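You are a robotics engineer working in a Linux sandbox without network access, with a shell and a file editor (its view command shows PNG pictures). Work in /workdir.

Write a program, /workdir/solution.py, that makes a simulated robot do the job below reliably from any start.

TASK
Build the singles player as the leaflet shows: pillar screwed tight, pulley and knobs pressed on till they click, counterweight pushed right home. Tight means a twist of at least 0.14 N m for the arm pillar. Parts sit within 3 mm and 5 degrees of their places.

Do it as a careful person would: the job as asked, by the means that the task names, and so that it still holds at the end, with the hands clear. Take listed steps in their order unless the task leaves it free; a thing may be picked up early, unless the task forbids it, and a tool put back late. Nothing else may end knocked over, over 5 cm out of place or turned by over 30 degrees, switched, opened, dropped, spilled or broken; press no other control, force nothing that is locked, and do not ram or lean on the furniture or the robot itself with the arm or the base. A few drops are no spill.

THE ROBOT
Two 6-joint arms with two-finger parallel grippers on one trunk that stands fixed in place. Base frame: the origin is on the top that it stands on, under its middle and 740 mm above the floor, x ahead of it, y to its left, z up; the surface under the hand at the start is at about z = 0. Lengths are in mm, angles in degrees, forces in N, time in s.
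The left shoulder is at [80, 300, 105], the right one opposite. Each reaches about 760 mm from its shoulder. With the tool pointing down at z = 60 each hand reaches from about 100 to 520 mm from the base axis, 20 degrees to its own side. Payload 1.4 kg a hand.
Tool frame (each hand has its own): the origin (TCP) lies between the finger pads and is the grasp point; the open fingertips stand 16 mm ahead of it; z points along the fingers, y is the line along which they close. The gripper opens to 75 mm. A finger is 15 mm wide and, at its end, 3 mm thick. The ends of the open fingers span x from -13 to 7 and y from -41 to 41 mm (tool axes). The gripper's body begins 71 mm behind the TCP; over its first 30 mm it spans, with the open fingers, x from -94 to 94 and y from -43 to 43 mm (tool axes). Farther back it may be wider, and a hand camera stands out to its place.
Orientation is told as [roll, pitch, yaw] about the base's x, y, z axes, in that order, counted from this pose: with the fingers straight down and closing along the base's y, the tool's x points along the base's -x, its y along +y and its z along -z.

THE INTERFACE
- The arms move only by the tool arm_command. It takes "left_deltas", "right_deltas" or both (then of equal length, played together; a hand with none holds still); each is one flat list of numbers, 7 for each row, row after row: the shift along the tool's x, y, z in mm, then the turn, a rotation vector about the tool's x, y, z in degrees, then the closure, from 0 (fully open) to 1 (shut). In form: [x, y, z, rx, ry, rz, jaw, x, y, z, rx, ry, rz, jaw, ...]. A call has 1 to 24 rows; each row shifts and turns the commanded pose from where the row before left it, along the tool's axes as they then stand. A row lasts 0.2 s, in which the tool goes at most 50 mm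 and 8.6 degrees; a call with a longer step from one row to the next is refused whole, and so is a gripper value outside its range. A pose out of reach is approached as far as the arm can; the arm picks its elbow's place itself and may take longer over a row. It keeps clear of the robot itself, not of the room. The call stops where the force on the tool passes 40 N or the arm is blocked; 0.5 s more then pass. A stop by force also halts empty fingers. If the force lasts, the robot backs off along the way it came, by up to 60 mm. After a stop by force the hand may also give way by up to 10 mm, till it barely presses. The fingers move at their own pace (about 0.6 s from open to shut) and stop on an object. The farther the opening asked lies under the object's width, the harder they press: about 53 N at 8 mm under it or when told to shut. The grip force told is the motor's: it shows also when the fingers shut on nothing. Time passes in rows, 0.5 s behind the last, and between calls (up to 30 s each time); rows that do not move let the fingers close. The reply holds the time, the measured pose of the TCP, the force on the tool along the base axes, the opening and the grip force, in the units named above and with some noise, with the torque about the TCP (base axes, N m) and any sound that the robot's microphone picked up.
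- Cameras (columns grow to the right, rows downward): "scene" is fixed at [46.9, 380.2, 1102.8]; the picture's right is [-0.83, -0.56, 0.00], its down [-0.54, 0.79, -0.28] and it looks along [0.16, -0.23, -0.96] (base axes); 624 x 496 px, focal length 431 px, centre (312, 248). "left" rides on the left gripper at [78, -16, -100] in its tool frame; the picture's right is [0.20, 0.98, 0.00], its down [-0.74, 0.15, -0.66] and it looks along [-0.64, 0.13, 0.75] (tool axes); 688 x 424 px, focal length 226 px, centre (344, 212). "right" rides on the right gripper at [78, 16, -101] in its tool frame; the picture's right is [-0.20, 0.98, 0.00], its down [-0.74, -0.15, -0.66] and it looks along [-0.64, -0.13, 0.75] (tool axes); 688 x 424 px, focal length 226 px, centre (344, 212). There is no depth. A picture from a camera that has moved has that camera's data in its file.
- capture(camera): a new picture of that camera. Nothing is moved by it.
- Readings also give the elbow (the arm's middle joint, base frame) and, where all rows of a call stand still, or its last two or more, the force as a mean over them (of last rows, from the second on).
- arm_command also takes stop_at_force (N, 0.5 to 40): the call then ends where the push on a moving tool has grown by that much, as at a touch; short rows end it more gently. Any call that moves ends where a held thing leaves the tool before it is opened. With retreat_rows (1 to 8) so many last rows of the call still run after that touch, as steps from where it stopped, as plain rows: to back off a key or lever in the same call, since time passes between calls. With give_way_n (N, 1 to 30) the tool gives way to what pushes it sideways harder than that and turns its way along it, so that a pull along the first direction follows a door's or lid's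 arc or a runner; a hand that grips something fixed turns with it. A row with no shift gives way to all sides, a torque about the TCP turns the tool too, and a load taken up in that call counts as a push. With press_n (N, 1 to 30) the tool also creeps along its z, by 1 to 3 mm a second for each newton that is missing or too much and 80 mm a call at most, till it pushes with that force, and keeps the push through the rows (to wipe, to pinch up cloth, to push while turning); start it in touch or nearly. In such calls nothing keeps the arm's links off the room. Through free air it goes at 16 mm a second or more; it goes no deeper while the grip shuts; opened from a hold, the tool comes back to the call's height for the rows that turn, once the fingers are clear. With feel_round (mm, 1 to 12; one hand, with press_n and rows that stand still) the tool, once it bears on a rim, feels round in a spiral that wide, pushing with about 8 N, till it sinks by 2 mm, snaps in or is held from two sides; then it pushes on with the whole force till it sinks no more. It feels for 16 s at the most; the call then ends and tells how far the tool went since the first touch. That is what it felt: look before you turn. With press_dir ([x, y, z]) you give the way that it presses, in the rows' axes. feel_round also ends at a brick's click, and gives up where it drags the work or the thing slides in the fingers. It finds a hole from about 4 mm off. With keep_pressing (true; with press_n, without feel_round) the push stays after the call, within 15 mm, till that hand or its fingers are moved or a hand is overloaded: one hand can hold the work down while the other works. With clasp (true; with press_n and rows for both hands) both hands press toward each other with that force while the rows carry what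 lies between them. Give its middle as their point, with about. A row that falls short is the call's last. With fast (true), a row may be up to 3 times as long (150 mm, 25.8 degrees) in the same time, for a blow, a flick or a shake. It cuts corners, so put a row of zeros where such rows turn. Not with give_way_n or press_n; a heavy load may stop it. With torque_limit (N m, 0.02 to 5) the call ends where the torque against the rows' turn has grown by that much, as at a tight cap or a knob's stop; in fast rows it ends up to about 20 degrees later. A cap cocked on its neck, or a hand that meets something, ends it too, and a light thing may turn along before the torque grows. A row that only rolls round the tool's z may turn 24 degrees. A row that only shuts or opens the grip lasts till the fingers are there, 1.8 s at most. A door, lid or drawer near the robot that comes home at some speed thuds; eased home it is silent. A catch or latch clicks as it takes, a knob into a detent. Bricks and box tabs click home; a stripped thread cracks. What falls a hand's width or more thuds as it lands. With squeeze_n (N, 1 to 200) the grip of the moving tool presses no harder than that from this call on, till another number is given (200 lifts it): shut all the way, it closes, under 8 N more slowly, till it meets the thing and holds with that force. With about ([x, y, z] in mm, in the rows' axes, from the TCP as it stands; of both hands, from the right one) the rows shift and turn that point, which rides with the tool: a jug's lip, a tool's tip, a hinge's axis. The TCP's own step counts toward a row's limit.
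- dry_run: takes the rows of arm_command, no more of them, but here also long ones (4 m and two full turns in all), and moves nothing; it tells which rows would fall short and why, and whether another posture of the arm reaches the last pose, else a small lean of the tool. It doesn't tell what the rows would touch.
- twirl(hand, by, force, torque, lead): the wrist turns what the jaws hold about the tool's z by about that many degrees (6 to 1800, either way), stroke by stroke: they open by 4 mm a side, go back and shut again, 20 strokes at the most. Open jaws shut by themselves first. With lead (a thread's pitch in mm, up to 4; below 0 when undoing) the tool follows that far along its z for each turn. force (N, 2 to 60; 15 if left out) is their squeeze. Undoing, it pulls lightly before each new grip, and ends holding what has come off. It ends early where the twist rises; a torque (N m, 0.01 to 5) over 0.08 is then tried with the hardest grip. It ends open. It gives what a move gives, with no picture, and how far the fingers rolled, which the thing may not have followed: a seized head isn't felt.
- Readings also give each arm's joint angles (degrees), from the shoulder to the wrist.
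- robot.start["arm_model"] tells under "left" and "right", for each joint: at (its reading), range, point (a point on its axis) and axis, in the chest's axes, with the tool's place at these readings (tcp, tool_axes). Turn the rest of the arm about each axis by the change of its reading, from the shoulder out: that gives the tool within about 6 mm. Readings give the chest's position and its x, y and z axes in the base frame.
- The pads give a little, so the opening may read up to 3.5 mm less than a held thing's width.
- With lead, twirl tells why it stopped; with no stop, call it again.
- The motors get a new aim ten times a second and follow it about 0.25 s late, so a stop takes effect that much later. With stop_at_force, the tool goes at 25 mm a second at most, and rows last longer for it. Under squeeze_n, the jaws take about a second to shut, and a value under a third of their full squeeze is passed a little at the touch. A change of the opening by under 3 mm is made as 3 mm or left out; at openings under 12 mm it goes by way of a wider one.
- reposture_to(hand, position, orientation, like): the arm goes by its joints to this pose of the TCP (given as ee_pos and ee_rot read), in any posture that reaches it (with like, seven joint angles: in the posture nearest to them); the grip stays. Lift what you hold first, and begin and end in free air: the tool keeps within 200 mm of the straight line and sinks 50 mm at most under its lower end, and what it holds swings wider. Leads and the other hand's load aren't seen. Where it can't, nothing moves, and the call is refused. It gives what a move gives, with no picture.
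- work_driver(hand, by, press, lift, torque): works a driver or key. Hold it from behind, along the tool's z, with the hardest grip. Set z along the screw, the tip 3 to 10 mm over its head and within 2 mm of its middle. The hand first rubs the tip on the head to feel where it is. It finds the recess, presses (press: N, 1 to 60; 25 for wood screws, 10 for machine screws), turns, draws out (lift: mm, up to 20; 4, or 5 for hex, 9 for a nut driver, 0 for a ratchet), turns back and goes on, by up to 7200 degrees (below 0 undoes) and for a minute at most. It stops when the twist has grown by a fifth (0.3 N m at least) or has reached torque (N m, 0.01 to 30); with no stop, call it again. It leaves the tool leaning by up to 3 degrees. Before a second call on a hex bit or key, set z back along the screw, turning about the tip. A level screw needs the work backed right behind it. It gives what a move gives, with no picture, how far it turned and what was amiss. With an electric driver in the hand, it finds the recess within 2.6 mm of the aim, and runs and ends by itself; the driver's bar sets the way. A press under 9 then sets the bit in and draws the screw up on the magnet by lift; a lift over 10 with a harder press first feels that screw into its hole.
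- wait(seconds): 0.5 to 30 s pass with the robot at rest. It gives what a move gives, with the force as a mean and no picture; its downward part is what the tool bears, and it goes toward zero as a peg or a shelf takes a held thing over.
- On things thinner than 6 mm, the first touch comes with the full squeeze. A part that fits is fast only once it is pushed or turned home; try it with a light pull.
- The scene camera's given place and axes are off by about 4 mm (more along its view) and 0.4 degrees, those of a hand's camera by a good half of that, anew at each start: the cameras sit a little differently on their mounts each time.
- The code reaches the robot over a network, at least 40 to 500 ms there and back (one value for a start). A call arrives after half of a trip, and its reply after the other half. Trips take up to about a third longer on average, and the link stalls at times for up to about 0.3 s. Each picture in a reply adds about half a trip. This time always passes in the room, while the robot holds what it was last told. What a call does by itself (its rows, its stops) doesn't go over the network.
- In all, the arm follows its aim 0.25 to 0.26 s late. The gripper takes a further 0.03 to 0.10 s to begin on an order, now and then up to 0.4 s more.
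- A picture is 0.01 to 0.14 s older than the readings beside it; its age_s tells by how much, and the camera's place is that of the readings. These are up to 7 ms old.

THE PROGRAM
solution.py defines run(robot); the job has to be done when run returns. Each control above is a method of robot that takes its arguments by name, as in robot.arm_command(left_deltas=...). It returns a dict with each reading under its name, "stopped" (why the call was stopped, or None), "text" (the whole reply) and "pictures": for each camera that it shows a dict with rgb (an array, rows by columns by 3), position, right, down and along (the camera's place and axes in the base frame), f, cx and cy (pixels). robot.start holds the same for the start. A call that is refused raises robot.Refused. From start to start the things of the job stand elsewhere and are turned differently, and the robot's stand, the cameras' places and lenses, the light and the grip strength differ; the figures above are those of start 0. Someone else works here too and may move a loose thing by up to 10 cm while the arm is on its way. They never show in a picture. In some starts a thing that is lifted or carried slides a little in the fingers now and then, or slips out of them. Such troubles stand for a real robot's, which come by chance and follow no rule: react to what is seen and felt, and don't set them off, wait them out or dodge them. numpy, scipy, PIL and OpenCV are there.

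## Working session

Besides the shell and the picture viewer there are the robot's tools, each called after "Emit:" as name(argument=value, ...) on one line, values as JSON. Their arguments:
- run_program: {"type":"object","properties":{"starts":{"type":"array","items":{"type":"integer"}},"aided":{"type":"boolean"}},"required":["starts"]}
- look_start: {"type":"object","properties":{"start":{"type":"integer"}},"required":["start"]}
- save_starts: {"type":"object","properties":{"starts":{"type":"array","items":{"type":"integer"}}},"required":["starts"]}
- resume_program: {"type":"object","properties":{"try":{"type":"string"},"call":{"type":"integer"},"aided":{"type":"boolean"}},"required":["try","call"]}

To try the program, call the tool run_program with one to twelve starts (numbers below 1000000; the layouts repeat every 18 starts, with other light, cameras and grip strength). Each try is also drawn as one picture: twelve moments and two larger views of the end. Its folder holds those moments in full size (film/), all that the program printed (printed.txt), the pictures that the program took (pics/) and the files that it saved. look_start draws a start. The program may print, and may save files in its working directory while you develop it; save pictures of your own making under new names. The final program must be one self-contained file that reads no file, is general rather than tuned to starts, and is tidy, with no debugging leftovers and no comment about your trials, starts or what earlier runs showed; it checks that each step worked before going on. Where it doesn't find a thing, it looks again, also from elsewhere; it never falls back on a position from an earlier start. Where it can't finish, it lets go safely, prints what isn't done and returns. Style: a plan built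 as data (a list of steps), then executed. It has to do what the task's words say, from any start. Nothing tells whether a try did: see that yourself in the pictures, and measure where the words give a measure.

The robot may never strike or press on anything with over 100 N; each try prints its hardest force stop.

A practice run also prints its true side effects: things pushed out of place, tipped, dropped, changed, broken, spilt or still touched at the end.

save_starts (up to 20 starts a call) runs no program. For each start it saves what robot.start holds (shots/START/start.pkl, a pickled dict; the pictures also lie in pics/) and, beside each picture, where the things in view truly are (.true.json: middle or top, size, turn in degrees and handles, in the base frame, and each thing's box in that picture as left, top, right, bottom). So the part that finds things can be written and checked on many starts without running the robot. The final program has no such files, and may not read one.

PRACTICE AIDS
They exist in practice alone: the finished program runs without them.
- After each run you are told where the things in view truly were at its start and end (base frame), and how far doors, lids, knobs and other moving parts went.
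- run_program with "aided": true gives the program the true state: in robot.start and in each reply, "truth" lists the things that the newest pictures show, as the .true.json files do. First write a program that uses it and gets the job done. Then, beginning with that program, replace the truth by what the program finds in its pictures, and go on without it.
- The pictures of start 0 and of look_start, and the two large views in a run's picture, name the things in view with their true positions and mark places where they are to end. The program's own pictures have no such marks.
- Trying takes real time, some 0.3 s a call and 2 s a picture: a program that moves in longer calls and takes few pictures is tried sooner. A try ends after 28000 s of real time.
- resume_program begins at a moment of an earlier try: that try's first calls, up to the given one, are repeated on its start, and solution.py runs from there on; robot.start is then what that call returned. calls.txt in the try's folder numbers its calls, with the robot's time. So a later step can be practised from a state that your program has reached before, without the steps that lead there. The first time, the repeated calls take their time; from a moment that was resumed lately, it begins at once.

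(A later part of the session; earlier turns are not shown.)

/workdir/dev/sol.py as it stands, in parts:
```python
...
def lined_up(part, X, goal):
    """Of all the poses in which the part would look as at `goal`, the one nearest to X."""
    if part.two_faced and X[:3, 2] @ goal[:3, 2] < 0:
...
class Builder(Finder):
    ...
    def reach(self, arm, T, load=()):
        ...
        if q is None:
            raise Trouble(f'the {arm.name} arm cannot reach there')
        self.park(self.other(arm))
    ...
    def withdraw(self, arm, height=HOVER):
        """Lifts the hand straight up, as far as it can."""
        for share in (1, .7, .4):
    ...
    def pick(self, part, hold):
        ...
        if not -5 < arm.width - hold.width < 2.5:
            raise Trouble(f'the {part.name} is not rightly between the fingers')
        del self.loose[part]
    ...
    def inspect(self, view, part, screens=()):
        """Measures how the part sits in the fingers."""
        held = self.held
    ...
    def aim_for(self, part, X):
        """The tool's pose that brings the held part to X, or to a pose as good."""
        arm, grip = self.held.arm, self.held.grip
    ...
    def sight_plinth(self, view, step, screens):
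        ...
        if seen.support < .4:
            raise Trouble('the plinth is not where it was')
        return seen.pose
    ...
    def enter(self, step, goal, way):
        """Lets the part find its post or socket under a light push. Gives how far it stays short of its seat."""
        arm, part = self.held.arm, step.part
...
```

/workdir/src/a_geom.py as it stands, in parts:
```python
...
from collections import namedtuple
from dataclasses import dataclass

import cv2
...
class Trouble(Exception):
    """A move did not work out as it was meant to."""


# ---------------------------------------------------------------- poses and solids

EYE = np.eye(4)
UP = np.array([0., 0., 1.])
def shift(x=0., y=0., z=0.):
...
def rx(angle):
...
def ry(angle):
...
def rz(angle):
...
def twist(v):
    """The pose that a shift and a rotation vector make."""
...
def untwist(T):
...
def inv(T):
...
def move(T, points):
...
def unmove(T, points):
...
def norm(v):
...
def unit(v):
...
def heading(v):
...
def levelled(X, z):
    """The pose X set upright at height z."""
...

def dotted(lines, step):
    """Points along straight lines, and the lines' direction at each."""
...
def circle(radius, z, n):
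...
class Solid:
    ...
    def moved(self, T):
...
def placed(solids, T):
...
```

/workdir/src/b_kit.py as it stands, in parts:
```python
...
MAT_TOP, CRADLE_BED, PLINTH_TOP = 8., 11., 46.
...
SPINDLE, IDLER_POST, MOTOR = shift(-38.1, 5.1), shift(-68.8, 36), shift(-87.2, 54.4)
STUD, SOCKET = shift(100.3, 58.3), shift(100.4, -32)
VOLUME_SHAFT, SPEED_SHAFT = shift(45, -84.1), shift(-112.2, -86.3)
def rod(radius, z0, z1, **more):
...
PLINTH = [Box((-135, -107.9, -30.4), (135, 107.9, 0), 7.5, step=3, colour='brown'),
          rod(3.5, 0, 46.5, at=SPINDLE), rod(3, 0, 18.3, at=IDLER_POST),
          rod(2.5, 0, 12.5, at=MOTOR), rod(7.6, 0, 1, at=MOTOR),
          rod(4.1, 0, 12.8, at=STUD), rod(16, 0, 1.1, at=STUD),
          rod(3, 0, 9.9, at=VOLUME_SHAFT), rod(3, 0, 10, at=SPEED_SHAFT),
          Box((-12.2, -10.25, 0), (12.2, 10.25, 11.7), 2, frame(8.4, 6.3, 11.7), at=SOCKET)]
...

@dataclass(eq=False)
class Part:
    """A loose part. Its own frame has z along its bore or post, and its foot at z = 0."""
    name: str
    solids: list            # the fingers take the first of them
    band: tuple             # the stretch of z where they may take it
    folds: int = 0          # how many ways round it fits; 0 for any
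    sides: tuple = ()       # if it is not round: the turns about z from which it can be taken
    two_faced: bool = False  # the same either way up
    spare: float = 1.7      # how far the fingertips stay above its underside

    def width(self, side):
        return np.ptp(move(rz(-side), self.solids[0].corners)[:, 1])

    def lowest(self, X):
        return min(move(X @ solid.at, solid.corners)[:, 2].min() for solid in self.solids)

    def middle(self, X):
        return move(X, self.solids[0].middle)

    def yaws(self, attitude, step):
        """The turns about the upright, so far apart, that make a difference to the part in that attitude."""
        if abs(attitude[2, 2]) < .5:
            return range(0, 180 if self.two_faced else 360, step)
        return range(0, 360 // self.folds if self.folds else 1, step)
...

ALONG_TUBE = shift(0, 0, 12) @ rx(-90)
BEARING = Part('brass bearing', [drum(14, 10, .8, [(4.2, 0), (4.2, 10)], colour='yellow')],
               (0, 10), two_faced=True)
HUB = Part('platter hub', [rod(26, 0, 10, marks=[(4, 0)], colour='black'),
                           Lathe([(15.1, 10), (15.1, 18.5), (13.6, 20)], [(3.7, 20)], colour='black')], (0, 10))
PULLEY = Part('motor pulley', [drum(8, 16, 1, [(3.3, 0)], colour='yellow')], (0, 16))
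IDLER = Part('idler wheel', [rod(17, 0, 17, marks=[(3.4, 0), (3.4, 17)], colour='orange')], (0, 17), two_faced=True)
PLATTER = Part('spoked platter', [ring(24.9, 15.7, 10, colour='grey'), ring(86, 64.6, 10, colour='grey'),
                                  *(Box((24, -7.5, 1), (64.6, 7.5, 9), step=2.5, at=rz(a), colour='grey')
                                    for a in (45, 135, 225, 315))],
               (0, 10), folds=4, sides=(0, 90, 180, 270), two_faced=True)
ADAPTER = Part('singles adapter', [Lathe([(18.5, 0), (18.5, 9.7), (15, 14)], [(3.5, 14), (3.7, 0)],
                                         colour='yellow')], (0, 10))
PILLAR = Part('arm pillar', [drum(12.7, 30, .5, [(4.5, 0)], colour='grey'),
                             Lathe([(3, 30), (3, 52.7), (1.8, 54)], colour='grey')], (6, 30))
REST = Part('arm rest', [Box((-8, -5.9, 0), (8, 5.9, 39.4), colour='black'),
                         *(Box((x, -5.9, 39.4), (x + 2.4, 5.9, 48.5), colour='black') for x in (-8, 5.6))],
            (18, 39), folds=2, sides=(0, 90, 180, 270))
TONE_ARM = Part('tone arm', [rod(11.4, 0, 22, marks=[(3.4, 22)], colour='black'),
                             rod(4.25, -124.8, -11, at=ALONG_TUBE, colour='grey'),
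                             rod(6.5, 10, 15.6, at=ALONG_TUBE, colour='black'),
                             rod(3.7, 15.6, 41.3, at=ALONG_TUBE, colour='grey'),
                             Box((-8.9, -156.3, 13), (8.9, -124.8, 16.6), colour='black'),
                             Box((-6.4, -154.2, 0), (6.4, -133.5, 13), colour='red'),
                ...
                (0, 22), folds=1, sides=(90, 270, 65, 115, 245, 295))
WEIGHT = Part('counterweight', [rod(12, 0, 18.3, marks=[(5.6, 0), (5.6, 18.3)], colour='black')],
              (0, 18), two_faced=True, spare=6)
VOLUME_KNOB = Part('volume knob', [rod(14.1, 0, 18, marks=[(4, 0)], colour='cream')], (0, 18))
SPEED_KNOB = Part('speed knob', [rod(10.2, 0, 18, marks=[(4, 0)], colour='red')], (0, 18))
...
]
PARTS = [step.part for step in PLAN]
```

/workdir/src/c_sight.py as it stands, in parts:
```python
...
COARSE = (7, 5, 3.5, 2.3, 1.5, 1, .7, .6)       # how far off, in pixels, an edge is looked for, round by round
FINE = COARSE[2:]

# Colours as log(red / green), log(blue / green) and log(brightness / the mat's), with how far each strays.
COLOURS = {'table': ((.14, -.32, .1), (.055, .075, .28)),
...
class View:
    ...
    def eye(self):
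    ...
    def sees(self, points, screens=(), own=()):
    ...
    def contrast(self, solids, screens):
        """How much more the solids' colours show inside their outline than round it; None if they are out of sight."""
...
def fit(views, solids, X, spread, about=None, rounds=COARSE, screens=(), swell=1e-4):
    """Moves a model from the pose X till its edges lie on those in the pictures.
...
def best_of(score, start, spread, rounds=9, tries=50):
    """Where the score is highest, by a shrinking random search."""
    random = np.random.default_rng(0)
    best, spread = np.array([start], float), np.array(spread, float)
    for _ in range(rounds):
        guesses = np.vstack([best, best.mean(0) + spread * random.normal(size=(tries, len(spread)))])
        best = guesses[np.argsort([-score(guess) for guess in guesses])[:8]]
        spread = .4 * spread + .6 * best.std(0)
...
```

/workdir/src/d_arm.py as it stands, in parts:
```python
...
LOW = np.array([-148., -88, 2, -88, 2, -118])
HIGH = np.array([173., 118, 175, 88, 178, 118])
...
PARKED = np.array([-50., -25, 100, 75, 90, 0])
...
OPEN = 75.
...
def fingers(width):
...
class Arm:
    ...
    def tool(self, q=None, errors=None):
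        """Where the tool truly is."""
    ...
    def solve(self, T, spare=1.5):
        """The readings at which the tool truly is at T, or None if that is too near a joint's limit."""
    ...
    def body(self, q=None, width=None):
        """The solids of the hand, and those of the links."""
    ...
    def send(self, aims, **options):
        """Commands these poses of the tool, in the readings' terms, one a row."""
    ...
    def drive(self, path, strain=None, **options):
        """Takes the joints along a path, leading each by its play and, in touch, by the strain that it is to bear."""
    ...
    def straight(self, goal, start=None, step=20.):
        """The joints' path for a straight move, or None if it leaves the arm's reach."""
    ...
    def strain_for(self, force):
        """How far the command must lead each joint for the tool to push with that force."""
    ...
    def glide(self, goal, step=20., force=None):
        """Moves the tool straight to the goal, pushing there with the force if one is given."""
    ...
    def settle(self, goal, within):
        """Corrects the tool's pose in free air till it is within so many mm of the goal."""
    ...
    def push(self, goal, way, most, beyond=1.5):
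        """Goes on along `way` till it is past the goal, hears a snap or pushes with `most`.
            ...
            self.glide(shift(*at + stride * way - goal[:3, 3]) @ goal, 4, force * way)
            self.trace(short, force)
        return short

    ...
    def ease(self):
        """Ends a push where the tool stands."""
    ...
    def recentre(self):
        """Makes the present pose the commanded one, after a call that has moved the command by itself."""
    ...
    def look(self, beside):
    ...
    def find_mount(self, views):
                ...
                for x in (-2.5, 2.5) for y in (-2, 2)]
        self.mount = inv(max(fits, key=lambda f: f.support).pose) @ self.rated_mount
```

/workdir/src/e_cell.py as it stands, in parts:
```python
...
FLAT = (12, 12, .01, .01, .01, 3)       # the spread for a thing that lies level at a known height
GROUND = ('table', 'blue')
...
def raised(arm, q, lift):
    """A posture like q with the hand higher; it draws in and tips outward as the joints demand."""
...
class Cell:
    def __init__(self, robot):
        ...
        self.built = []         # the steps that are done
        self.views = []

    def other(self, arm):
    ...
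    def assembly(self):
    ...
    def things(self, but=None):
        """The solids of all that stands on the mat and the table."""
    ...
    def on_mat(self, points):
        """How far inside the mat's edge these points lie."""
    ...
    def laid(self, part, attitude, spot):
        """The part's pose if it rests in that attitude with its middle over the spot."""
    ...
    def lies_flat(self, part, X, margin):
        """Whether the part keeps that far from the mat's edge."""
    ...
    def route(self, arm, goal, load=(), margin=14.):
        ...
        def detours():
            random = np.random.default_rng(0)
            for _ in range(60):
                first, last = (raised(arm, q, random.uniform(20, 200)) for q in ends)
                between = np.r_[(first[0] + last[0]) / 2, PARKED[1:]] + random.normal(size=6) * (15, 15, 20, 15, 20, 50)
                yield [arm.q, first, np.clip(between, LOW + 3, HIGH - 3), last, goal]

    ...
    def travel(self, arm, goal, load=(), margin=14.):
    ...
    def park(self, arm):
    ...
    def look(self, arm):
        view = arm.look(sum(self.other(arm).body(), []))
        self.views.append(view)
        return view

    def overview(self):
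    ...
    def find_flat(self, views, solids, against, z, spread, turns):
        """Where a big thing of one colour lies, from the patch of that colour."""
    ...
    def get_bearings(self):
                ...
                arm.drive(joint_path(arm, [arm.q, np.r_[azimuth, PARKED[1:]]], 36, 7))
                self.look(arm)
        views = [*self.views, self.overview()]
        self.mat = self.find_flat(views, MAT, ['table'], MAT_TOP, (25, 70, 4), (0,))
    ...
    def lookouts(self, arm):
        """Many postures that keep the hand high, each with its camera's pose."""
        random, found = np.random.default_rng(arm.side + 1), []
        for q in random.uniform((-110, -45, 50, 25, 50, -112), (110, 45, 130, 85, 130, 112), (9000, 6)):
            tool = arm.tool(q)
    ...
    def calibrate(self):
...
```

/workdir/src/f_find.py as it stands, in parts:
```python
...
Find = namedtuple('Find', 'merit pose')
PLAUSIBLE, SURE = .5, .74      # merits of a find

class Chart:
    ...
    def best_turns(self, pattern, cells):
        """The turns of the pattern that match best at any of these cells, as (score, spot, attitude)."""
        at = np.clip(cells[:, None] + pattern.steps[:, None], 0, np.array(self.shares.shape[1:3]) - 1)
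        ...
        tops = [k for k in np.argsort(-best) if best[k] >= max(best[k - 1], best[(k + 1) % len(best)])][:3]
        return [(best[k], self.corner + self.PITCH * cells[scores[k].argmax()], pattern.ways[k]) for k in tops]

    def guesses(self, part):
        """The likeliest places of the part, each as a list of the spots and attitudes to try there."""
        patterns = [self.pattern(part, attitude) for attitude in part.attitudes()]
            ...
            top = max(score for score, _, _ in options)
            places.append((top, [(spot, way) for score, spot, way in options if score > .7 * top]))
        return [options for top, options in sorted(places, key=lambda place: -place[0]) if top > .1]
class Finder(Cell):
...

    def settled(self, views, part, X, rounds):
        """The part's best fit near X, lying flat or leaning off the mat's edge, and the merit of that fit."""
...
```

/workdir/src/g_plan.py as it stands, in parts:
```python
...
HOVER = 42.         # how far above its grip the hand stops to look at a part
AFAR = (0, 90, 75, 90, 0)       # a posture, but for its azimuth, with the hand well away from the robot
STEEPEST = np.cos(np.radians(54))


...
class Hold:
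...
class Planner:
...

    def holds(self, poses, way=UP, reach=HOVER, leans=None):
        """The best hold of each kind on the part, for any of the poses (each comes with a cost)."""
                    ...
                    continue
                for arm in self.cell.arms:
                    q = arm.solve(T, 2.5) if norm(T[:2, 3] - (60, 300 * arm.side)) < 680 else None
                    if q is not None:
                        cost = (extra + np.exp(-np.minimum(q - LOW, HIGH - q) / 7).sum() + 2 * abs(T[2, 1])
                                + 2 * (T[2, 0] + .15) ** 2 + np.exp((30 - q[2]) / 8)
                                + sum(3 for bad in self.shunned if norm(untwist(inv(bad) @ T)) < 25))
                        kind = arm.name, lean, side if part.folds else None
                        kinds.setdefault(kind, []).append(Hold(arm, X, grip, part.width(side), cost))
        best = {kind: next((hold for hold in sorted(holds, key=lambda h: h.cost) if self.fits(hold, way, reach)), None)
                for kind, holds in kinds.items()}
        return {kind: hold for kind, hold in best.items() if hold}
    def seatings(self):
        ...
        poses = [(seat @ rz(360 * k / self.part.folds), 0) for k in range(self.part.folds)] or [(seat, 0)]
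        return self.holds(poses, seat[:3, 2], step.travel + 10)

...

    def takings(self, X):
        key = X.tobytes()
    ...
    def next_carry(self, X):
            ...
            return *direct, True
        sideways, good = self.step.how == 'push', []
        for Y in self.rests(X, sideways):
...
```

```bash
cd /workdir && cp src/h_job.py dev/h_job_old.py && python3 - <<'E'
s=open('src/b_kit.py').read()
a=s.index("@dataclass(eq=False)\nclass Step");b=s.index("PARTS = [")
s=s[:a]+'''@dataclass(eq=False)
class Step:
    part: Part
    how: str            # 'slip' on, 'press' on, 'click' on, 'screw' on, or 'squeeze' on from behind
    seat: np.ndarray    # where it ends, in the plinth's frame
    travel: float       # how far it slides along its own z from the first touch to its seat
    stiff: float = 0.   # the last stretch of that way, which takes more than a light push


PLAN = [
    Step(BEARING, 'press', SPINDLE, 46.5, 39),
    Step(HUB, 'slip', SPINDLE @ shift(z=10), 36.5),
    Step(PULLEY, 'click', MOTOR @ shift(z=2), 10.5, 3.5),
    Step(IDLER, 'slip', IDLER_POST, 18.3),
    Step(PLATTER, 'slip', SPINDLE @ shift(z=20), 10),
    Step(ADAPTER, 'slip', SPINDLE @ shift(z=30), 16.5),
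    Step(PILLAR, 'screw', STUD @ shift(z=2), 10.8, 4.2),
    Step(REST, 'slip', SOCKET, 11.7),
    Step(TONE_ARM, 'slip', STUD @ shift(z=32), 24),
    Step(WEIGHT, 'squeeze', STUD @ shift(z=32) @ ALONG_TUBE @ shift(z=15.6), 25.7, 19),
    Step(VOLUME_KNOB, 'click', VOLUME_SHAFT, 10, 3.5),
    Step(SPEED_KNOB, 'click', SPEED_SHAFT, 10, 3.5),
]
'''+s[b:]
open('src/b_kit.py','w').write(s)

s=open('src/a_geom.py').read()
s=s.replace('''def dotted(lines, step):''','''def untilted(X):
    """The turn of X, with its steepest axis set plumb."""
    steepest = X[:3, np.argmax(abs(X[2, :3]))]
    axis = np.cross(steepest * np.sign(steepest[2]), UP)
    return twist(np.r_[0, 0, 0, unit(axis) * np.degrees(np.arcsin(norm(axis)))]) @ shift(*-X[:3, 3]) @ X


def dotted(lines, step):''')
open('src/a_geom.py','w').write(s)

s=open('src/d_arm.py').read()
s=s.replace("            self.trace(short, force)\n","")
open('src/d_arm.py','w').write(s)

s=open('src/e_cell.py').read()
s=s.replace("""        self.views = []
""","""        self.views = []         # the pictures that serve the calibration
        self.random = np.random.default_rng(0)
""")
s=s.replace("""        view = arm.look(sum(self.other(arm).body(), []))
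        self.views.append(view)
        return view
""","""        return arm.look(sum(self.other(arm).body(), []))
""")
s=s.replace("""                self.look(arm)
""","""                self.views.append(self.look(arm))
""")
s=s.replace("""        random, found = np.random.default_rng(arm.side + 1), []
        for q in random.uniform(""","""        found = []
        for q in self.random.uniform(""")
s=s.replace("""            random = np.random.default_rng(0)
            for _ in range(60):
                first, last = (raised(arm, q, random.uniform(20, 200)) for q in ends)
                between = np.r_[(first[0] + last[0]) / 2, PARKED[1:]] + random.normal(size=6) * (15, 15, 20, 15, 20, 50)
""","""            for _ in range(60):
                first, last = (raised(arm, q, self.random.uniform(20, 200)) for q in ends)
                between = self.random.normal(np.r_[(first[0] + last[0]) / 2, PARKED[1:]], (15, 15, 20, 15, 20, 50))
""")
open('src/e_cell.py','w').write(s)

s=open('src/f_find.py').read()
a=s.index("    def settled(self")
s=s[:a]+'''    def rated(self, views, part, seen, screens):
        """A fit's merit, by the part's edges and by its colours."""
        contrasts = [view.contrast(placed(part.solids, seen.pose), screens) for view in views]
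        contrasts = [value for value in contrasts if value is not None]
        return .65 * seen.support + .35 * np.mean(contrasts) if contrasts and seen.count >= 40 else 0.

    def settled(self, views, part, attitude, spot, rounds):
        """The part's best fit near the spot, lying flat or leaning off the mat's edge."""
        X, screens = self.laid(part, attitude, spot), self.things(part)
        middle, starts = part.middle(X), [(X, (6, 6, 1.5, .05, .05, 10))]
        over, radius = -self.on_mat(middle), part.width(0) / 2
        if part.folds and not self.lies_flat(part, X, 0):
            starts.append((X, (6, 6, 4, 3, 3, 10)))
        elif -5 < over < radius + 3:
            inward = heading([self.on_mat(middle + way) - self.on_mat(middle - way) for way in np.eye(3)[:2]])
            tip = rz(inward) @ ry(-np.degrees(np.arctan2(MAT_TOP, radius + max(over, 0)))) @ rz(-inward)
            Y = shift(*middle) @ tip @ shift(*-middle) @ X
            starts.append((shift(z=-part.lowest(Y)) @ Y, (6, 6, 2, 6, 6, 6)))
        fits = [fit(views, part.solids, Y, spread, rounds=rounds, screens=screens, swell=.015) for Y, spread in starts]
        seen = fits[np.argmax([f.support - .04 * leans for leans, f in enumerate(fits)])]
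        return Find(self.rated(views, part, seen, screens) - .03 * (X[2, 2] < .5), seen.pose)

    def find(self, part, views, chart):
        """The best of the fits at the places that the chart suggests."""
        best = Find(0., None)
        for place in chart.guesses(part):
            middle = part.middle(self.laid(part, *place[0]))
            showing = [view for view in views if view.sees(middle[None], self.things())[0]]
            nearest = sorted(showing, key=lambda view: norm(view.eye - middle))[:4]
            best = max(best, *(self.settled(nearest, part, *guess, COARSE[2:6]) for guess in place), key=MERIT)
            if best.merit > SURE:
                break
        return best

    def seek(self, parts, around=None, known=()):
        """Looks for these parts, the large ones first: round the given point, and then all over the table."""
        for reach in [160] * (around is not None) + [None] * 2:
            spots = self.open_spots()
            spots = spots[norm(spots - around * (1, 1, 0)) < reach] if reach else spots
            views, known = [*known, *self.survey(spots, known)], ()
            chart = Chart(self, views, spots)
            chart.blank([solid for part, X in self.loose.items() for solid in placed(part.solids, X)])
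            for part in sorted(parts, key=SEARCH_ORDER.index):
                merit, X = self.find(part, views, chart)
                if merit > PLAUSIBLE:
                    self.loose[part] = X
                    chart.blank(placed(part.solids, X))
            parts = [part for part in parts if part not in self.loose]
            if not parts:
                break

    def study(self, view, part):
        """Corrects a loose part's pose by a close picture, or forgets it if the part is not there."""
        X = self.loose[part]
        attitude, spot = untilted(X), part.middle(X)
        best = self.settled([view], part, attitude, spot, COARSE)
        if best.merit < SURE or part is REST:
            finds = [self.settled([view], part, rz(yaw) @ attitude, spot, COARSE) for yaw in part.yaws(attitude, 30)]
            best = max(finds, key=MERIT)
        if best.merit < PLAUSIBLE:
            del self.loose[part]
            raise Trouble(f'the {part.name} is not where it was')
        self.loose[part] = best.pose
'''
s=s.replace("PLAUSIBLE, SURE = .5, .74      # merits of a find","MERIT = attrgetter('merit')\nPLAUSIBLE, SURE = .56, .74      # merits of a find")
s=s.replace("as (score, spot, attitude)","as (score, attitude, spot)")
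s=s.replace("(best[k], self.corner + self.PITCH * cells[scores[k].argmax()], pattern.ways[k])","(best[k], pattern.ways[k], self.corner + self.PITCH * cells[scores[k].argmax()])")
s=s.replace("list of the spots and attitudes","list of the attitudes and spots")
s=s.replace("[(spot, way) for score, spot, way in options","[(way, spot) for score, way, spot in options")
open('src/f_find.py','w').write(s)
s=open('src/a_geom.py').read()
s=s.replace("from dataclasses import dataclass\n","from dataclasses import dataclass, replace\nfrom operator import attrgetter\n")
open('src/a_geom.py','w').write(s)

s=open('src/g_plan.py').read()
s=s.replace("step.travel + 10)","step.travel + STANDOFF)")
s=s.replace("AFAR = (0,","STANDOFF = 11.5     # how far short of the first touch it stops to look at a seat\nAFAR = (0,")
s=s.replace("self.step.how == 'push'","self.step.how == 'squeeze'")
s=s.replace('''    def takings(self, X):''','''    def pinch(self, X):
        """A hold over the tube with one finger behind the weight at X and one before the tone arm's pivot."""
        seat = self.cell.plinth @ self.step.seat
        front, back = unmove(seat, X[:3, 3])[2] * -1 - PIVOT_TO_WEIGHT, self.part.solids[0].middle[2] * 2
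        holds = []
        for arm, side, flip in itertools.product(self.cell.arms, range(0, 360, 10), (90, -90)):
            grip = rz(side) @ shift(21, 0, (front + back) / 2) @ ry(-90) @ rz(flip) @ shift(-1.7)
            hold = Hold(arm, X, grip, OPEN - SLACK, 0)
            if hold.tool[2, 2] < -.78:
                hold.cost = self.awkwardness(arm, hold.tool) + 8 * (1 + hold.tool[2, 2])
                holds += [hold] * bool(np.isfinite(hold.cost))
        for hold in sorted(holds, key=COST):
            if self.fits(hold, UP, 30):
                return hold
        raise Trouble(f'no hand has room to push the {self.part.name} home')

    def takings(self, X):''')
s=s.replace('''                for arm in self.cell.arms:
                    q = arm.solve(T, 2.5) if norm(T[:2, 3] - (60, 300 * arm.side)) < 680 else None
                    if q is not None:
                        cost = (extra + np.exp(-np.minimum(q - LOW, HIGH - q) / 7).sum() + 2 * abs(T[2, 1])
                                + 2 * (T[2, 0] + .15) ** 2 + np.exp((30 - q[2]) / 8)
                                + sum(3 for bad in self.shunned if norm(untwist(inv(bad) @ T)) < 25))
                        kind = arm.name, lean, side if part.folds else None
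                        kinds.setdefault(kind, []).append(Hold(arm, X, grip, part.width(side), cost))
        best = {kind: next((hold for hold in sorted(holds, key=lambda h: h.cost) if self.fits(hold, way, reach)), None)
''','''                for arm in self.cell.arms:
                    cost = extra + self.awkwardness(arm, T)
                    if np.isfinite(cost):
                        kind = arm.name, lean, side if part.folds else None
                        kinds.setdefault(kind, []).append(Hold(arm, X, grip, part.width(side), cost))
        best = {kind: next((hold for hold in sorted(holds, key=COST) if self.fits(hold, way, reach)), None)
''')
s=s.replace('''    def holds(self, poses''','''    def awkwardness(self, arm, T):
        """What speaks against that pose of the tool: joints near their limits, a lean, an earlier failure there."""
        q = arm.solve(T, 2.5) if norm(T[:2, 3] - (60, 300 * arm.side)) < 680 else None
        if q is None:
            return np.inf
        return (np.exp(-np.minimum(q - LOW, HIGH - q) / 7).sum() + np.exp((30 - q[2]) / 8)
                + 2 * abs(T[2, 1]) + 2 * (T[2, 0] + .15) ** 2
                + sum(3 for bad in self.shunned if norm(untwist(inv(bad) @ T)) < 25))

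    def holds(self, poses''')
s=s.replace("STEEPEST = np.cos(np.radians(54))","STEEPEST = np.cos(np.radians(54))\nCOST = attrgetter('cost')")
s=s.replace("front, back = unmove(seat, X[:3, 3])[2] * -1 - PIVOT_TO_WEIGHT, self.part.solids[0].middle[2] * 2","front, back = -PIVOT_TO_WEIGHT - unmove(seat, X[:3, 3])[2], WEIGHT_LENGTH")
open('src/g_plan.py','w').write(s)
s=open('src/b_kit.py').read()
s=s.replace("ALONG_TUBE = shift(0, 0, 12) @ rx(-90)\n","ALONG_TUBE = shift(0, 0, 12) @ rx(-90)\nPIVOT_TO_WEIGHT, WEIGHT_LENGTH = 27., 18.3      # the first from the pivot's front to the seated weight's\n")
s=s.replace("[rod(12, 0, 18.3, marks=[(5.6, 0), (5.6, 18.3)], colour='black')]","[rod(12, 0, WEIGHT_LENGTH, marks=[(5.6, 0), (5.6, WEIGHT_LENGTH)], colour='black')]")
open('src/b_kit.py','w').write(s)
E
cat > src/h_job.py <<'E'


# ---------------------------------------------------------------- taking parts and fitting them

THREAD = 1080.      # how far the pillar turns till it is down


def lined_up(part, X, goal):
    """Of all the poses in which the part would look as at `goal`, the one nearest to X."""
    if part.two_faced and X[:3, 2] @ goal[:3, 2] < 0:
        goal = goal @ shift(z=2 * part.solids[0].middle[2]) @ rx(180)
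    M = inv(goal) @ X
    yaw = heading((M[0, 0] + M[1, 1], M[1, 0] - M[0, 1]))
    return goal @ rz(np.round(yaw * part.folds / 360) * 360 / part.folds if part.folds else yaw)


def offset(part, X, goal):
    """How the part at X is shifted and turned from the goal, along the goal's axes."""
    return untwist(inv(goal) @ lined_up(part, goal, X))


class Builder(Finder):
    def __init__(self, robot):
        super().__init__(robot)
        self.taken = None       # the hold on the part in hand, as it was when the fingers shut
        self.held = None        # that hold as last seen
        self.fast = False       # whether the present step's part has clicked, is tight or is squeezed home
        self.last_at = None     # where that part was last
        self.shunned = []       # poses of the tool at which something went wrong

    # Looking closely

    def inspect(self, view, part, screens=()):
        """Measures how the part sits in the fingers."""
        T, grip = self.held.arm.tool(view.q), self.taken.grip
        seen = fit([view], part.solids, T @ inv(grip), (2.5, 1, 2.5, .1, .1, .1), T, screens=screens, swell=.015)
        starts = [seen.pose, T @ inv(self.held.grip)]
        if seen.support < .6:
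            starts += [T @ shift(z=slide) @ ry(swing) @ inv(grip) for slide in (0, 7) for swing in (-20, 0, 20)]
        for X in starts:
            slid = fit([view], part.solids, X, (4, 1.5, 4, 2, 8, 2), T, screens=screens, swell=.015)
            seen = slid if slid.support > seen.support + .05 else seen
        self.held = replace(self.held, grip=inv(seen.pose) @ T)
        return seen

    def sight_seat(self, view, step, screens):
        """The step's seat as this picture tells it."""
        model = PLINTH + placed(self.assembly(), inv(self.plinth))
        about = self.plinth @ shift(*step.seat[:3, 3])
        seen = fit([view], model, self.plinth, (5, 5, 4, 1, 1, 1.5), about, screens=screens)
        if seen.support < .6:
            seen = max(seen, *(fit([view], model, shift(*way * 9) @ self.plinth, (6, 6, 4, 1, 1, 4), about, screens=screens)
                               for way in circle(1, 0, 6)), key=SUPPORT)
        if seen.support < .42:
            raise Adrift('the plinth is not where it was')
        if norm(move(seen.pose @ inv(self.plinth), about[:3, 3])[:2] - about[:2, 3]) > 3.5:
            self.plinth = levelled(seen.pose, PLINTH_TOP)
        return seen.pose @ step.seat

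    def sight_both(self, step):
        """Sees the part in hand and its seat in one picture. Gives the tool's pose that would seat it, and the seat."""
        arm, part = self.held.arm, step.part
        view = self.look(arm)
        self.inspect(view, part, placed(PLINTH, self.plinth) + self.assembly())
        seat = self.sight_seat(view, step, placed(self.load(part), arm.tool()))
        return self.aim_for(part, seat), seat

    def check(self, step, arm):
        """Looks at the part on its post or in its socket. Gives its pose and its seat's."""
        part, view = step.part, self.look(arm)
        seat = self.sight_seat(view, step, placed(part.solids, self.loose[part]))
        screens = placed(PLINTH[:1] + placed(self.assembly(), inv(self.plinth)), seat @ inv(step.seat))
        finds = []
        for short in np.arange(0, step.travel, 4):
            seen = fit([view], part.solids, seat @ shift(z=short), (.8, .8, 4, 1, 1, 3), seat @ shift(z=short),
                       screens=screens, swell=.01)
            finds.append(Find(self.rated([view], part, seen, screens), seen.pose))
        merit, X = max(finds, key=MERIT)
        if merit < .42:
            del self.loose[part]
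            raise Trouble(f'the {part.name} is not in its place')
        self.loose[part] = self.plinth @ step.seat @ inv(seat) @ X
        return X, seat

    # Taking and putting

    def load(self, part):
        return placed(part.solids, inv(self.held.grip))

    def aim_for(self, part, X):
        """The tool's pose that brings the held part to X, or to a pose as good."""
        arm, grip = self.held.arm, self.held.grip
        return lined_up(part, arm.tool() @ inv(grip), X) @ grip

    def reach(self, arm, T, load=()):
        q = arm.solve(T, .5)
        if q is None:
            raise Trouble(f'the {arm.name} arm cannot reach there')
        self.park(self.other(arm))
        self.travel(arm, q, load)

    def hover(self, hold, height=HOVER):
        """Brings the open hand over a hold."""
        hold.arm.jaw = min(OPEN, hold.width + SLACK)
        self.reach(hold.arm, shift(z=height) @ hold.tool)

    def descend(self, arm, goal):
        """Lowers the open fingers round a part."""
        arm.glide(shift(z=12) @ goal, 12)
        arm.glide(goal, 5)
        if arm.tool()[2, 3] - goal[2, 3] > 4:
            raise Trouble('the fingers have come down on something')
        arm.settle(goal, 1.3)

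    def withdraw(self, arm, height=HOVER):
        """Lifts the hand straight up, as far as it can."""
        for share in (1, .7, .4):
            path = arm.straight(shift(z=height * share) @ arm.tool(), step=12)
            if path:
                return arm.drive(path)

    def grasp(self, part, hold):
        arm = hold.arm
        self.descend(arm, hold.tool)
        miss = untwist(inv(hold.tool) @ arm.tool())
        arm.grip(0, squeeze_n=200)
        if not -5 < arm.width - hold.width < 2.5:
            raise Trouble(f'the {part.name} is not rightly between the fingers')
        self.taken = self.held = replace(hold, grip=hold.grip @ shift(miss[0], 0, miss[2]))
        del self.loose[part]

    def pick(self, part, hold):
        """Takes the part up, unless a close look shows that it lies otherwise than was planned for."""
        arm = hold.arm
        self.hover(hold)
        self.study(self.look(arm), part)
        change = offset(part, self.loose[part], hold.pose)
        if norm(change[:3]) > 9 or norm(change[3:]) > 11:
            return False
        self.grasp(part, replace(hold, pose=hold.pose @ twist(change)))
        if not self.withdraw(arm):
            raise Trouble(f'the {part.name} did not come up')
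        self.inspect(self.look(arm), part)
        return True

    def let_go(self, part, X):
        """Opens the fingers and draws the hand back, leaving the part at X."""
        arm, width = self.held.arm, self.held.width
        self.loose[part], self.taken, self.held = X, None, None
        arm.grip(width + SLACK)
        self.withdraw(arm)

    def put_down(self, part, hold):
        arm = hold.arm
        self.reach(arm, shift(z=HOVER) @ hold.tool, self.load(part))
        self.inspect(self.look(arm), part)
        goal = self.aim_for(part, hold.pose)
        arm.glide(shift(z=6) @ goal, 12)
        arm.settle(shift(z=6) @ goal, 1.5)
        arm.push(goal, -UP, 3, 3)
        arm.ease()
        X = arm.tool() @ inv(self.held.grip)
        self.let_go(part, self.laid(part, untilted(squared(part, X) if X[2, 2] < .7 else X), part.middle(X)))
        self.study(self.look(arm), part)

    # Fitting

    def offer(self, step, aside):
        """Brings the part to just short of where it first touches. Gives the tool's goal and the way to it."""
        arm = self.held.arm
        for gap in (6.5, 4):
            goal, seat = self.sight_both(step)
            goal = shift(*seat[:3, :2] @ aside) @ goal
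            near = shift(*seat[:3, 2] * (step.travel + gap)) @ goal
            arm.glide(near, 6)
        arm.settle(near, .8)
        return goal, -seat[:3, 2]

    def enter(self, step, goal, way):
        """Lets the part find its post or socket under a light push. Gives how far it stays short of its seat."""
        arm = self.held.arm
        if step.how == 'squeeze':
            arm.push(shift(*-way * (step.stiff - 3)) @ goal, way, 3.5)
            arm.ease()
            return (self.sight_both(step)[0] - arm.tool())[:3, 3] @ way
        short = arm.push(goal, way, 4)
        if short > (step.travel + step.stiff) / 2 - 1.5:
            arm.ease()
            arm.send([arm.aim] * 3, press_n=8, press_dir=(way @ arm.tool()[:3, :3]).tolist(), feel_round=4)
            arm.recentre()
            short = arm.push(goal, way, 4)
        return short

    def press(self, step, goal, way):
        """Pushes the part home. Gives how far it stays short."""
        arm = self.held.arm
        short = arm.push(goal, way, 12 if step.how == 'slip' else 30, 9 if step.how == 'click' else 2)
        self.fast = self.fast or arm.snapped
        return short

    def insert(self, step):
        """Sets the part in hand, which is near its seat, on its post or into its socket and lets it go."""
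        arm, part = self.held.arm, step.part
        for aside in ((0, 0), (0, 0), (0, 1.5), (0, -1.5), (1.5, 0), (-1.5, 0)):
            goal, way = self.offer(step, aside)
            short = self.enter(step, goal, way)
            entered = short < (step.travel + step.stiff) / 2
            if entered and (step.how in ('press', 'click') or step.how == 'slip' and short > 1.5):
                short = self.press(step, goal, way)
                entered = short < (4 if step.how == 'slip' else step.travel - 4)
            arm.ease()
            if entered:
                return self.let_go(part, self.plinth @ step.seat @ shift(z=max(short, 0)))
            arm.glide(shift(*-way * (step.travel + 8 - short)) @ arm.tool(), 4, 0 * way)
        raise Trouble(f'the {part.name} does not go on')

    def reseat(self, step):
        """Takes hold of a part that is not quite in its seat, and pushes it home or sets it on anew."""
        part, hold = step.part, self.seating(step)
        self.hover(hold, step.travel + STANDOFF)
        X, seat = self.check(step, hold.arm)
        self.grasp(part, replace(hold, pose=lined_up(part, hold.pose, X)))
        short = self.press(step, self.aim_for(part, seat), -seat[:3, 2])
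        hold.arm.ease()
        if step.how == 'slip' and short > 2:
            self.withdraw(hold.arm, step.travel + 8 - short)
            return self.insert(step)
        self.let_go(part, self.plinth @ step.seat @ shift(z=max(short, 0)))

    def stroke(self, hold, seat, span, squeeze, torque, pace):
        """Grips the pillar and turns it by the span, or till the twist rises by that torque. Gives how far it got."""
        arm = hold.arm
        arc = [arm.solve(seat @ rz(-angle) @ hold.grip, .3) for angle in np.linspace(0, span, int(span / pace) + 1)]
        if any(q is None for q in arc):
            raise Trouble(f'the {arm.name} arm cannot turn there')
        arm.settle(seat @ hold.grip, 1.5)
        arm.grip(0, squeeze_n=squeeze)
        if abs(arm.width - hold.width + 1) > 4:
            raise Trouble('the pillar is not between the fingers')
        stopped = not arm.drive(arc[1:], arm.strain_for(-3 * UP), torque_limit=torque)
        back = np.argmin(norm(np.array(arc) - arm.q))
        arm.ease()
        arm.grip(hold.width + 8, squeeze_n=200)
        arm.drive(arc[back::-1][::int(8 / pace)] + arc[:1])
        return back * span / (len(arc) - 1), stopped

    def screw(self, step):
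        """Runs the pillar down with a light grip, tightens it with a firm one, and tries whether it is tight."""
        stroke = Planner(self, step).strokes()
        hold, span, turned = stroke[0], 10 * (len(stroke) - 1), 0
        self.hover(hold, 24)
        seat = shift(z=3) @ self.check(step, hold.arm)[1]
        self.descend(hold.arm, seat @ hold.grip)
        while not self.fast and turned < 2 * THREAD:
            angle, stopped = self.stroke(hold, seat, span, 15, .1, 8)
            turned += max(angle, 30)
            if stopped or turned > THREAD + 60:
                turned += self.stroke(hold, seat, min(span, 45), 200, .3, 2.5)[0]
                angle, stopped = self.stroke(hold, seat, min(span, 25), 200, .17, 2.5)
                self.fast = stopped and angle < 15
        hold.arm.grip(hold.width + SLACK)
        self.withdraw(hold.arm)

    def squeeze(self, step):
        """Pushes the weight home between the fingers, the other one bearing on the tone arm's pivot."""
        part = step.part
        hold = Planner(self, step, self.shunned).pinch(self.loose[part])
        arm, planned = hold.arm, offset(part, hold.pose, self.plinth @ step.seat)[2]
        self.hover(hold, 30)
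        X, seat = self.check(step, arm)
        short, home = offset(part, X, seat)[2], PIVOT_TO_WEIGHT + WEIGHT_LENGTH

        def astride(gap):
            return seat @ shift(z=(gap + planned) / 2) @ hold.grip

        self.descend(arm, astride(short))
        for gap in np.linspace(short, 0, 5)[1:]:
            arm.jaw = home + gap - 2
            arm.glide(astride(gap), 3, np.zeros(3))
        arm.grip(0, squeeze_n=45)
        self.fast = abs(arm.width - home + 1.5) < 2.5
        arm.grip(home + SLACK, squeeze_n=200)
        self.withdraw(arm)

    # The course of a step

    def seating(self, step):
        holds = Planner(self, step, self.shunned).seatings().values()
        if not holds:
            raise Trouble(f'no hand can get at the seat of the {step.part.name}')
        return min(holds, key=COST)

    def on_post(self, step, X):
        miss = offset(step.part, X, self.plinth @ step.seat)
        return norm(miss[:2]) < 5 and -4 < miss[2] < step.travel + 1

    def bring(self, step):
        """Carries the part to its seat, or to where it can be taken in a way that suits the seat."""
        part = step.part
        take, put, final = Planner(self, step, self.shunned).next_carry(self.loose[part])
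        if not self.pick(part, take):
            return
        self.fast = False
        if final:
            self.reach(put.arm, put.pose @ shift(z=step.travel + STANDOFF) @ put.grip, self.load(part))
            self.insert(step)
        else:
            self.put_down(part, put)

    def finish(self, step):
        """Checks the part in its seat and does what it still needs. Tells whether it needed nothing."""
        part, place = step.part, step.part.middle(self.plinth @ step.seat)
        arm = min(self.arms, key=lambda arm: norm(arm.tool()[:3, 3] - place))
        if norm(arm.tool()[:3, 3] - place) > 110:
            hold = self.seating(step)
            arm = hold.arm
            self.hover(hold, max(HOVER, step.travel + STANDOFF))
        miss = offset(part, *self.check(step, arm))
        if miss[2] < 2 and abs(miss[5]) < 3.5 and (self.fast or step.how in ('slip', 'press')):
            return True
        {'screw': self.screw, 'squeeze': self.squeeze}.get(step.how, self.reseat)(step)
        return False

    def recover(self, step, trouble):
        """Gets the hands free again after trouble; a part that is still held goes back to where it was."""
        part = step.part
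        arm = min(self.arms, key=lambda arm: -abs(arm.q - PARKED).max())
        self.shunned.append(arm.tool())
        if self.held and abs(arm.width - self.held.width) > 7:
            self.last_at, self.taken, self.held = arm.tool()[:3, 3], None, None
            if norm(self.last_at - (self.plinth @ step.seat)[:3, 3]) < 70:
                self.loose[part] = self.plinth @ step.seat
        if not self.held:
            arm.grip(min(max(arm.width + SLACK, arm.jaw), OPEN), squeeze_n=200)
        if arm.tool()[2, 3] < 140:
            self.withdraw(arm)
        if isinstance(trouble, Adrift):
            self.refind_plinth()
        if self.held:
            self.put_down(part, self.taken)

    def carry_out(self, step):
        part, trouble, self.fast, self.shunned = step.part, None, False, []
        for _ in range(20):
            try:
                if trouble:
                    past, trouble = trouble, None
                    self.recover(step, past)
                if part not in self.loose:
                    self.seek([part], self.last_at)
                if part not in self.loose:
                    break
                self.last_at = part.middle(self.loose[part])
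                if not self.on_post(step, self.loose[part]):
                    self.bring(step)
                elif self.finish(step):
                    del self.loose[part]
                    self.built.append(step)
                    return
            except Trouble as error:
                trouble = error
        raise Trouble(trouble or f'the {part.name} could not be found or fitted')

    def prepare(self):
        self.get_bearings()
        self.calibrate()
        self.seek(PARTS, known=self.views)

    def clear_hands(self):
        for arm in self.arms:
            self.park(arm)


def run(robot):
    builder = Builder(robot)
    try:
        builder.prepare()
        for step in PLAN:
            builder.carry_out(step)
    except (Trouble, robot.Refused) as trouble:
        left = ', '.join(step.part.name for step in PLAN if step not in builder.built)
        print(f'Stopped, as {trouble}. Not fitted: {left}.')
    builder.clear_hands()
E
python3 - <<'E'
s=open('/workdir/src/a_geom.py').read()
s=s.replace('''    """A move did not work out as it was meant to."""
''','''    """A move did not work out as it was meant to."""


class Adrift(Trouble):
    """The plinth has been moved."""
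''')
open('/workdir/src/a_geom.py','w').write(s)
s=open('/workdir/src/c_sight.py').read()
s=s.replace("FINE = COARSE[2:]\n","FINE = COARSE[2:]\nSUPPORT = attrgetter('support')\n")
open('/workdir/src/c_sight.py','w').write(s)
s=open('/workdir/src/d_arm.py').read()
s=s.replace("key=lambda f: f.support","key=SUPPORT")
open('/workdir/src/d_arm.py','w').write(s)
s=open('/workdir/src/f_find.py').read()
s=s.replace('''    def rated(self''','''    def refind_plinth(self):
        """Finds the plinth after it has been moved."""
        was = self.plinth
        views = self.survey(move(was, [(x, y, 12) for x in range(-210, 211, 60) for y in range(-180, 181, 60)]))
        rough = self.find_flat(views, PLINTH, GROUND, PLINTH_TOP, (30, 30, 20), heading(was[:, 0]) + np.r_[-60, 0, 60])
        model = PLINTH + placed(self.assembly(), inv(was))
        self.plinth = max((fit(views, model, rough @ rz(yaw), FLAT) for yaw in (0, 180)), key=SUPPORT).pose

    def rated(self''')
open('/workdir/src/f_find.py','w').write(s)
E
./build.sh
```

```text
1954 dev/sol.py
```

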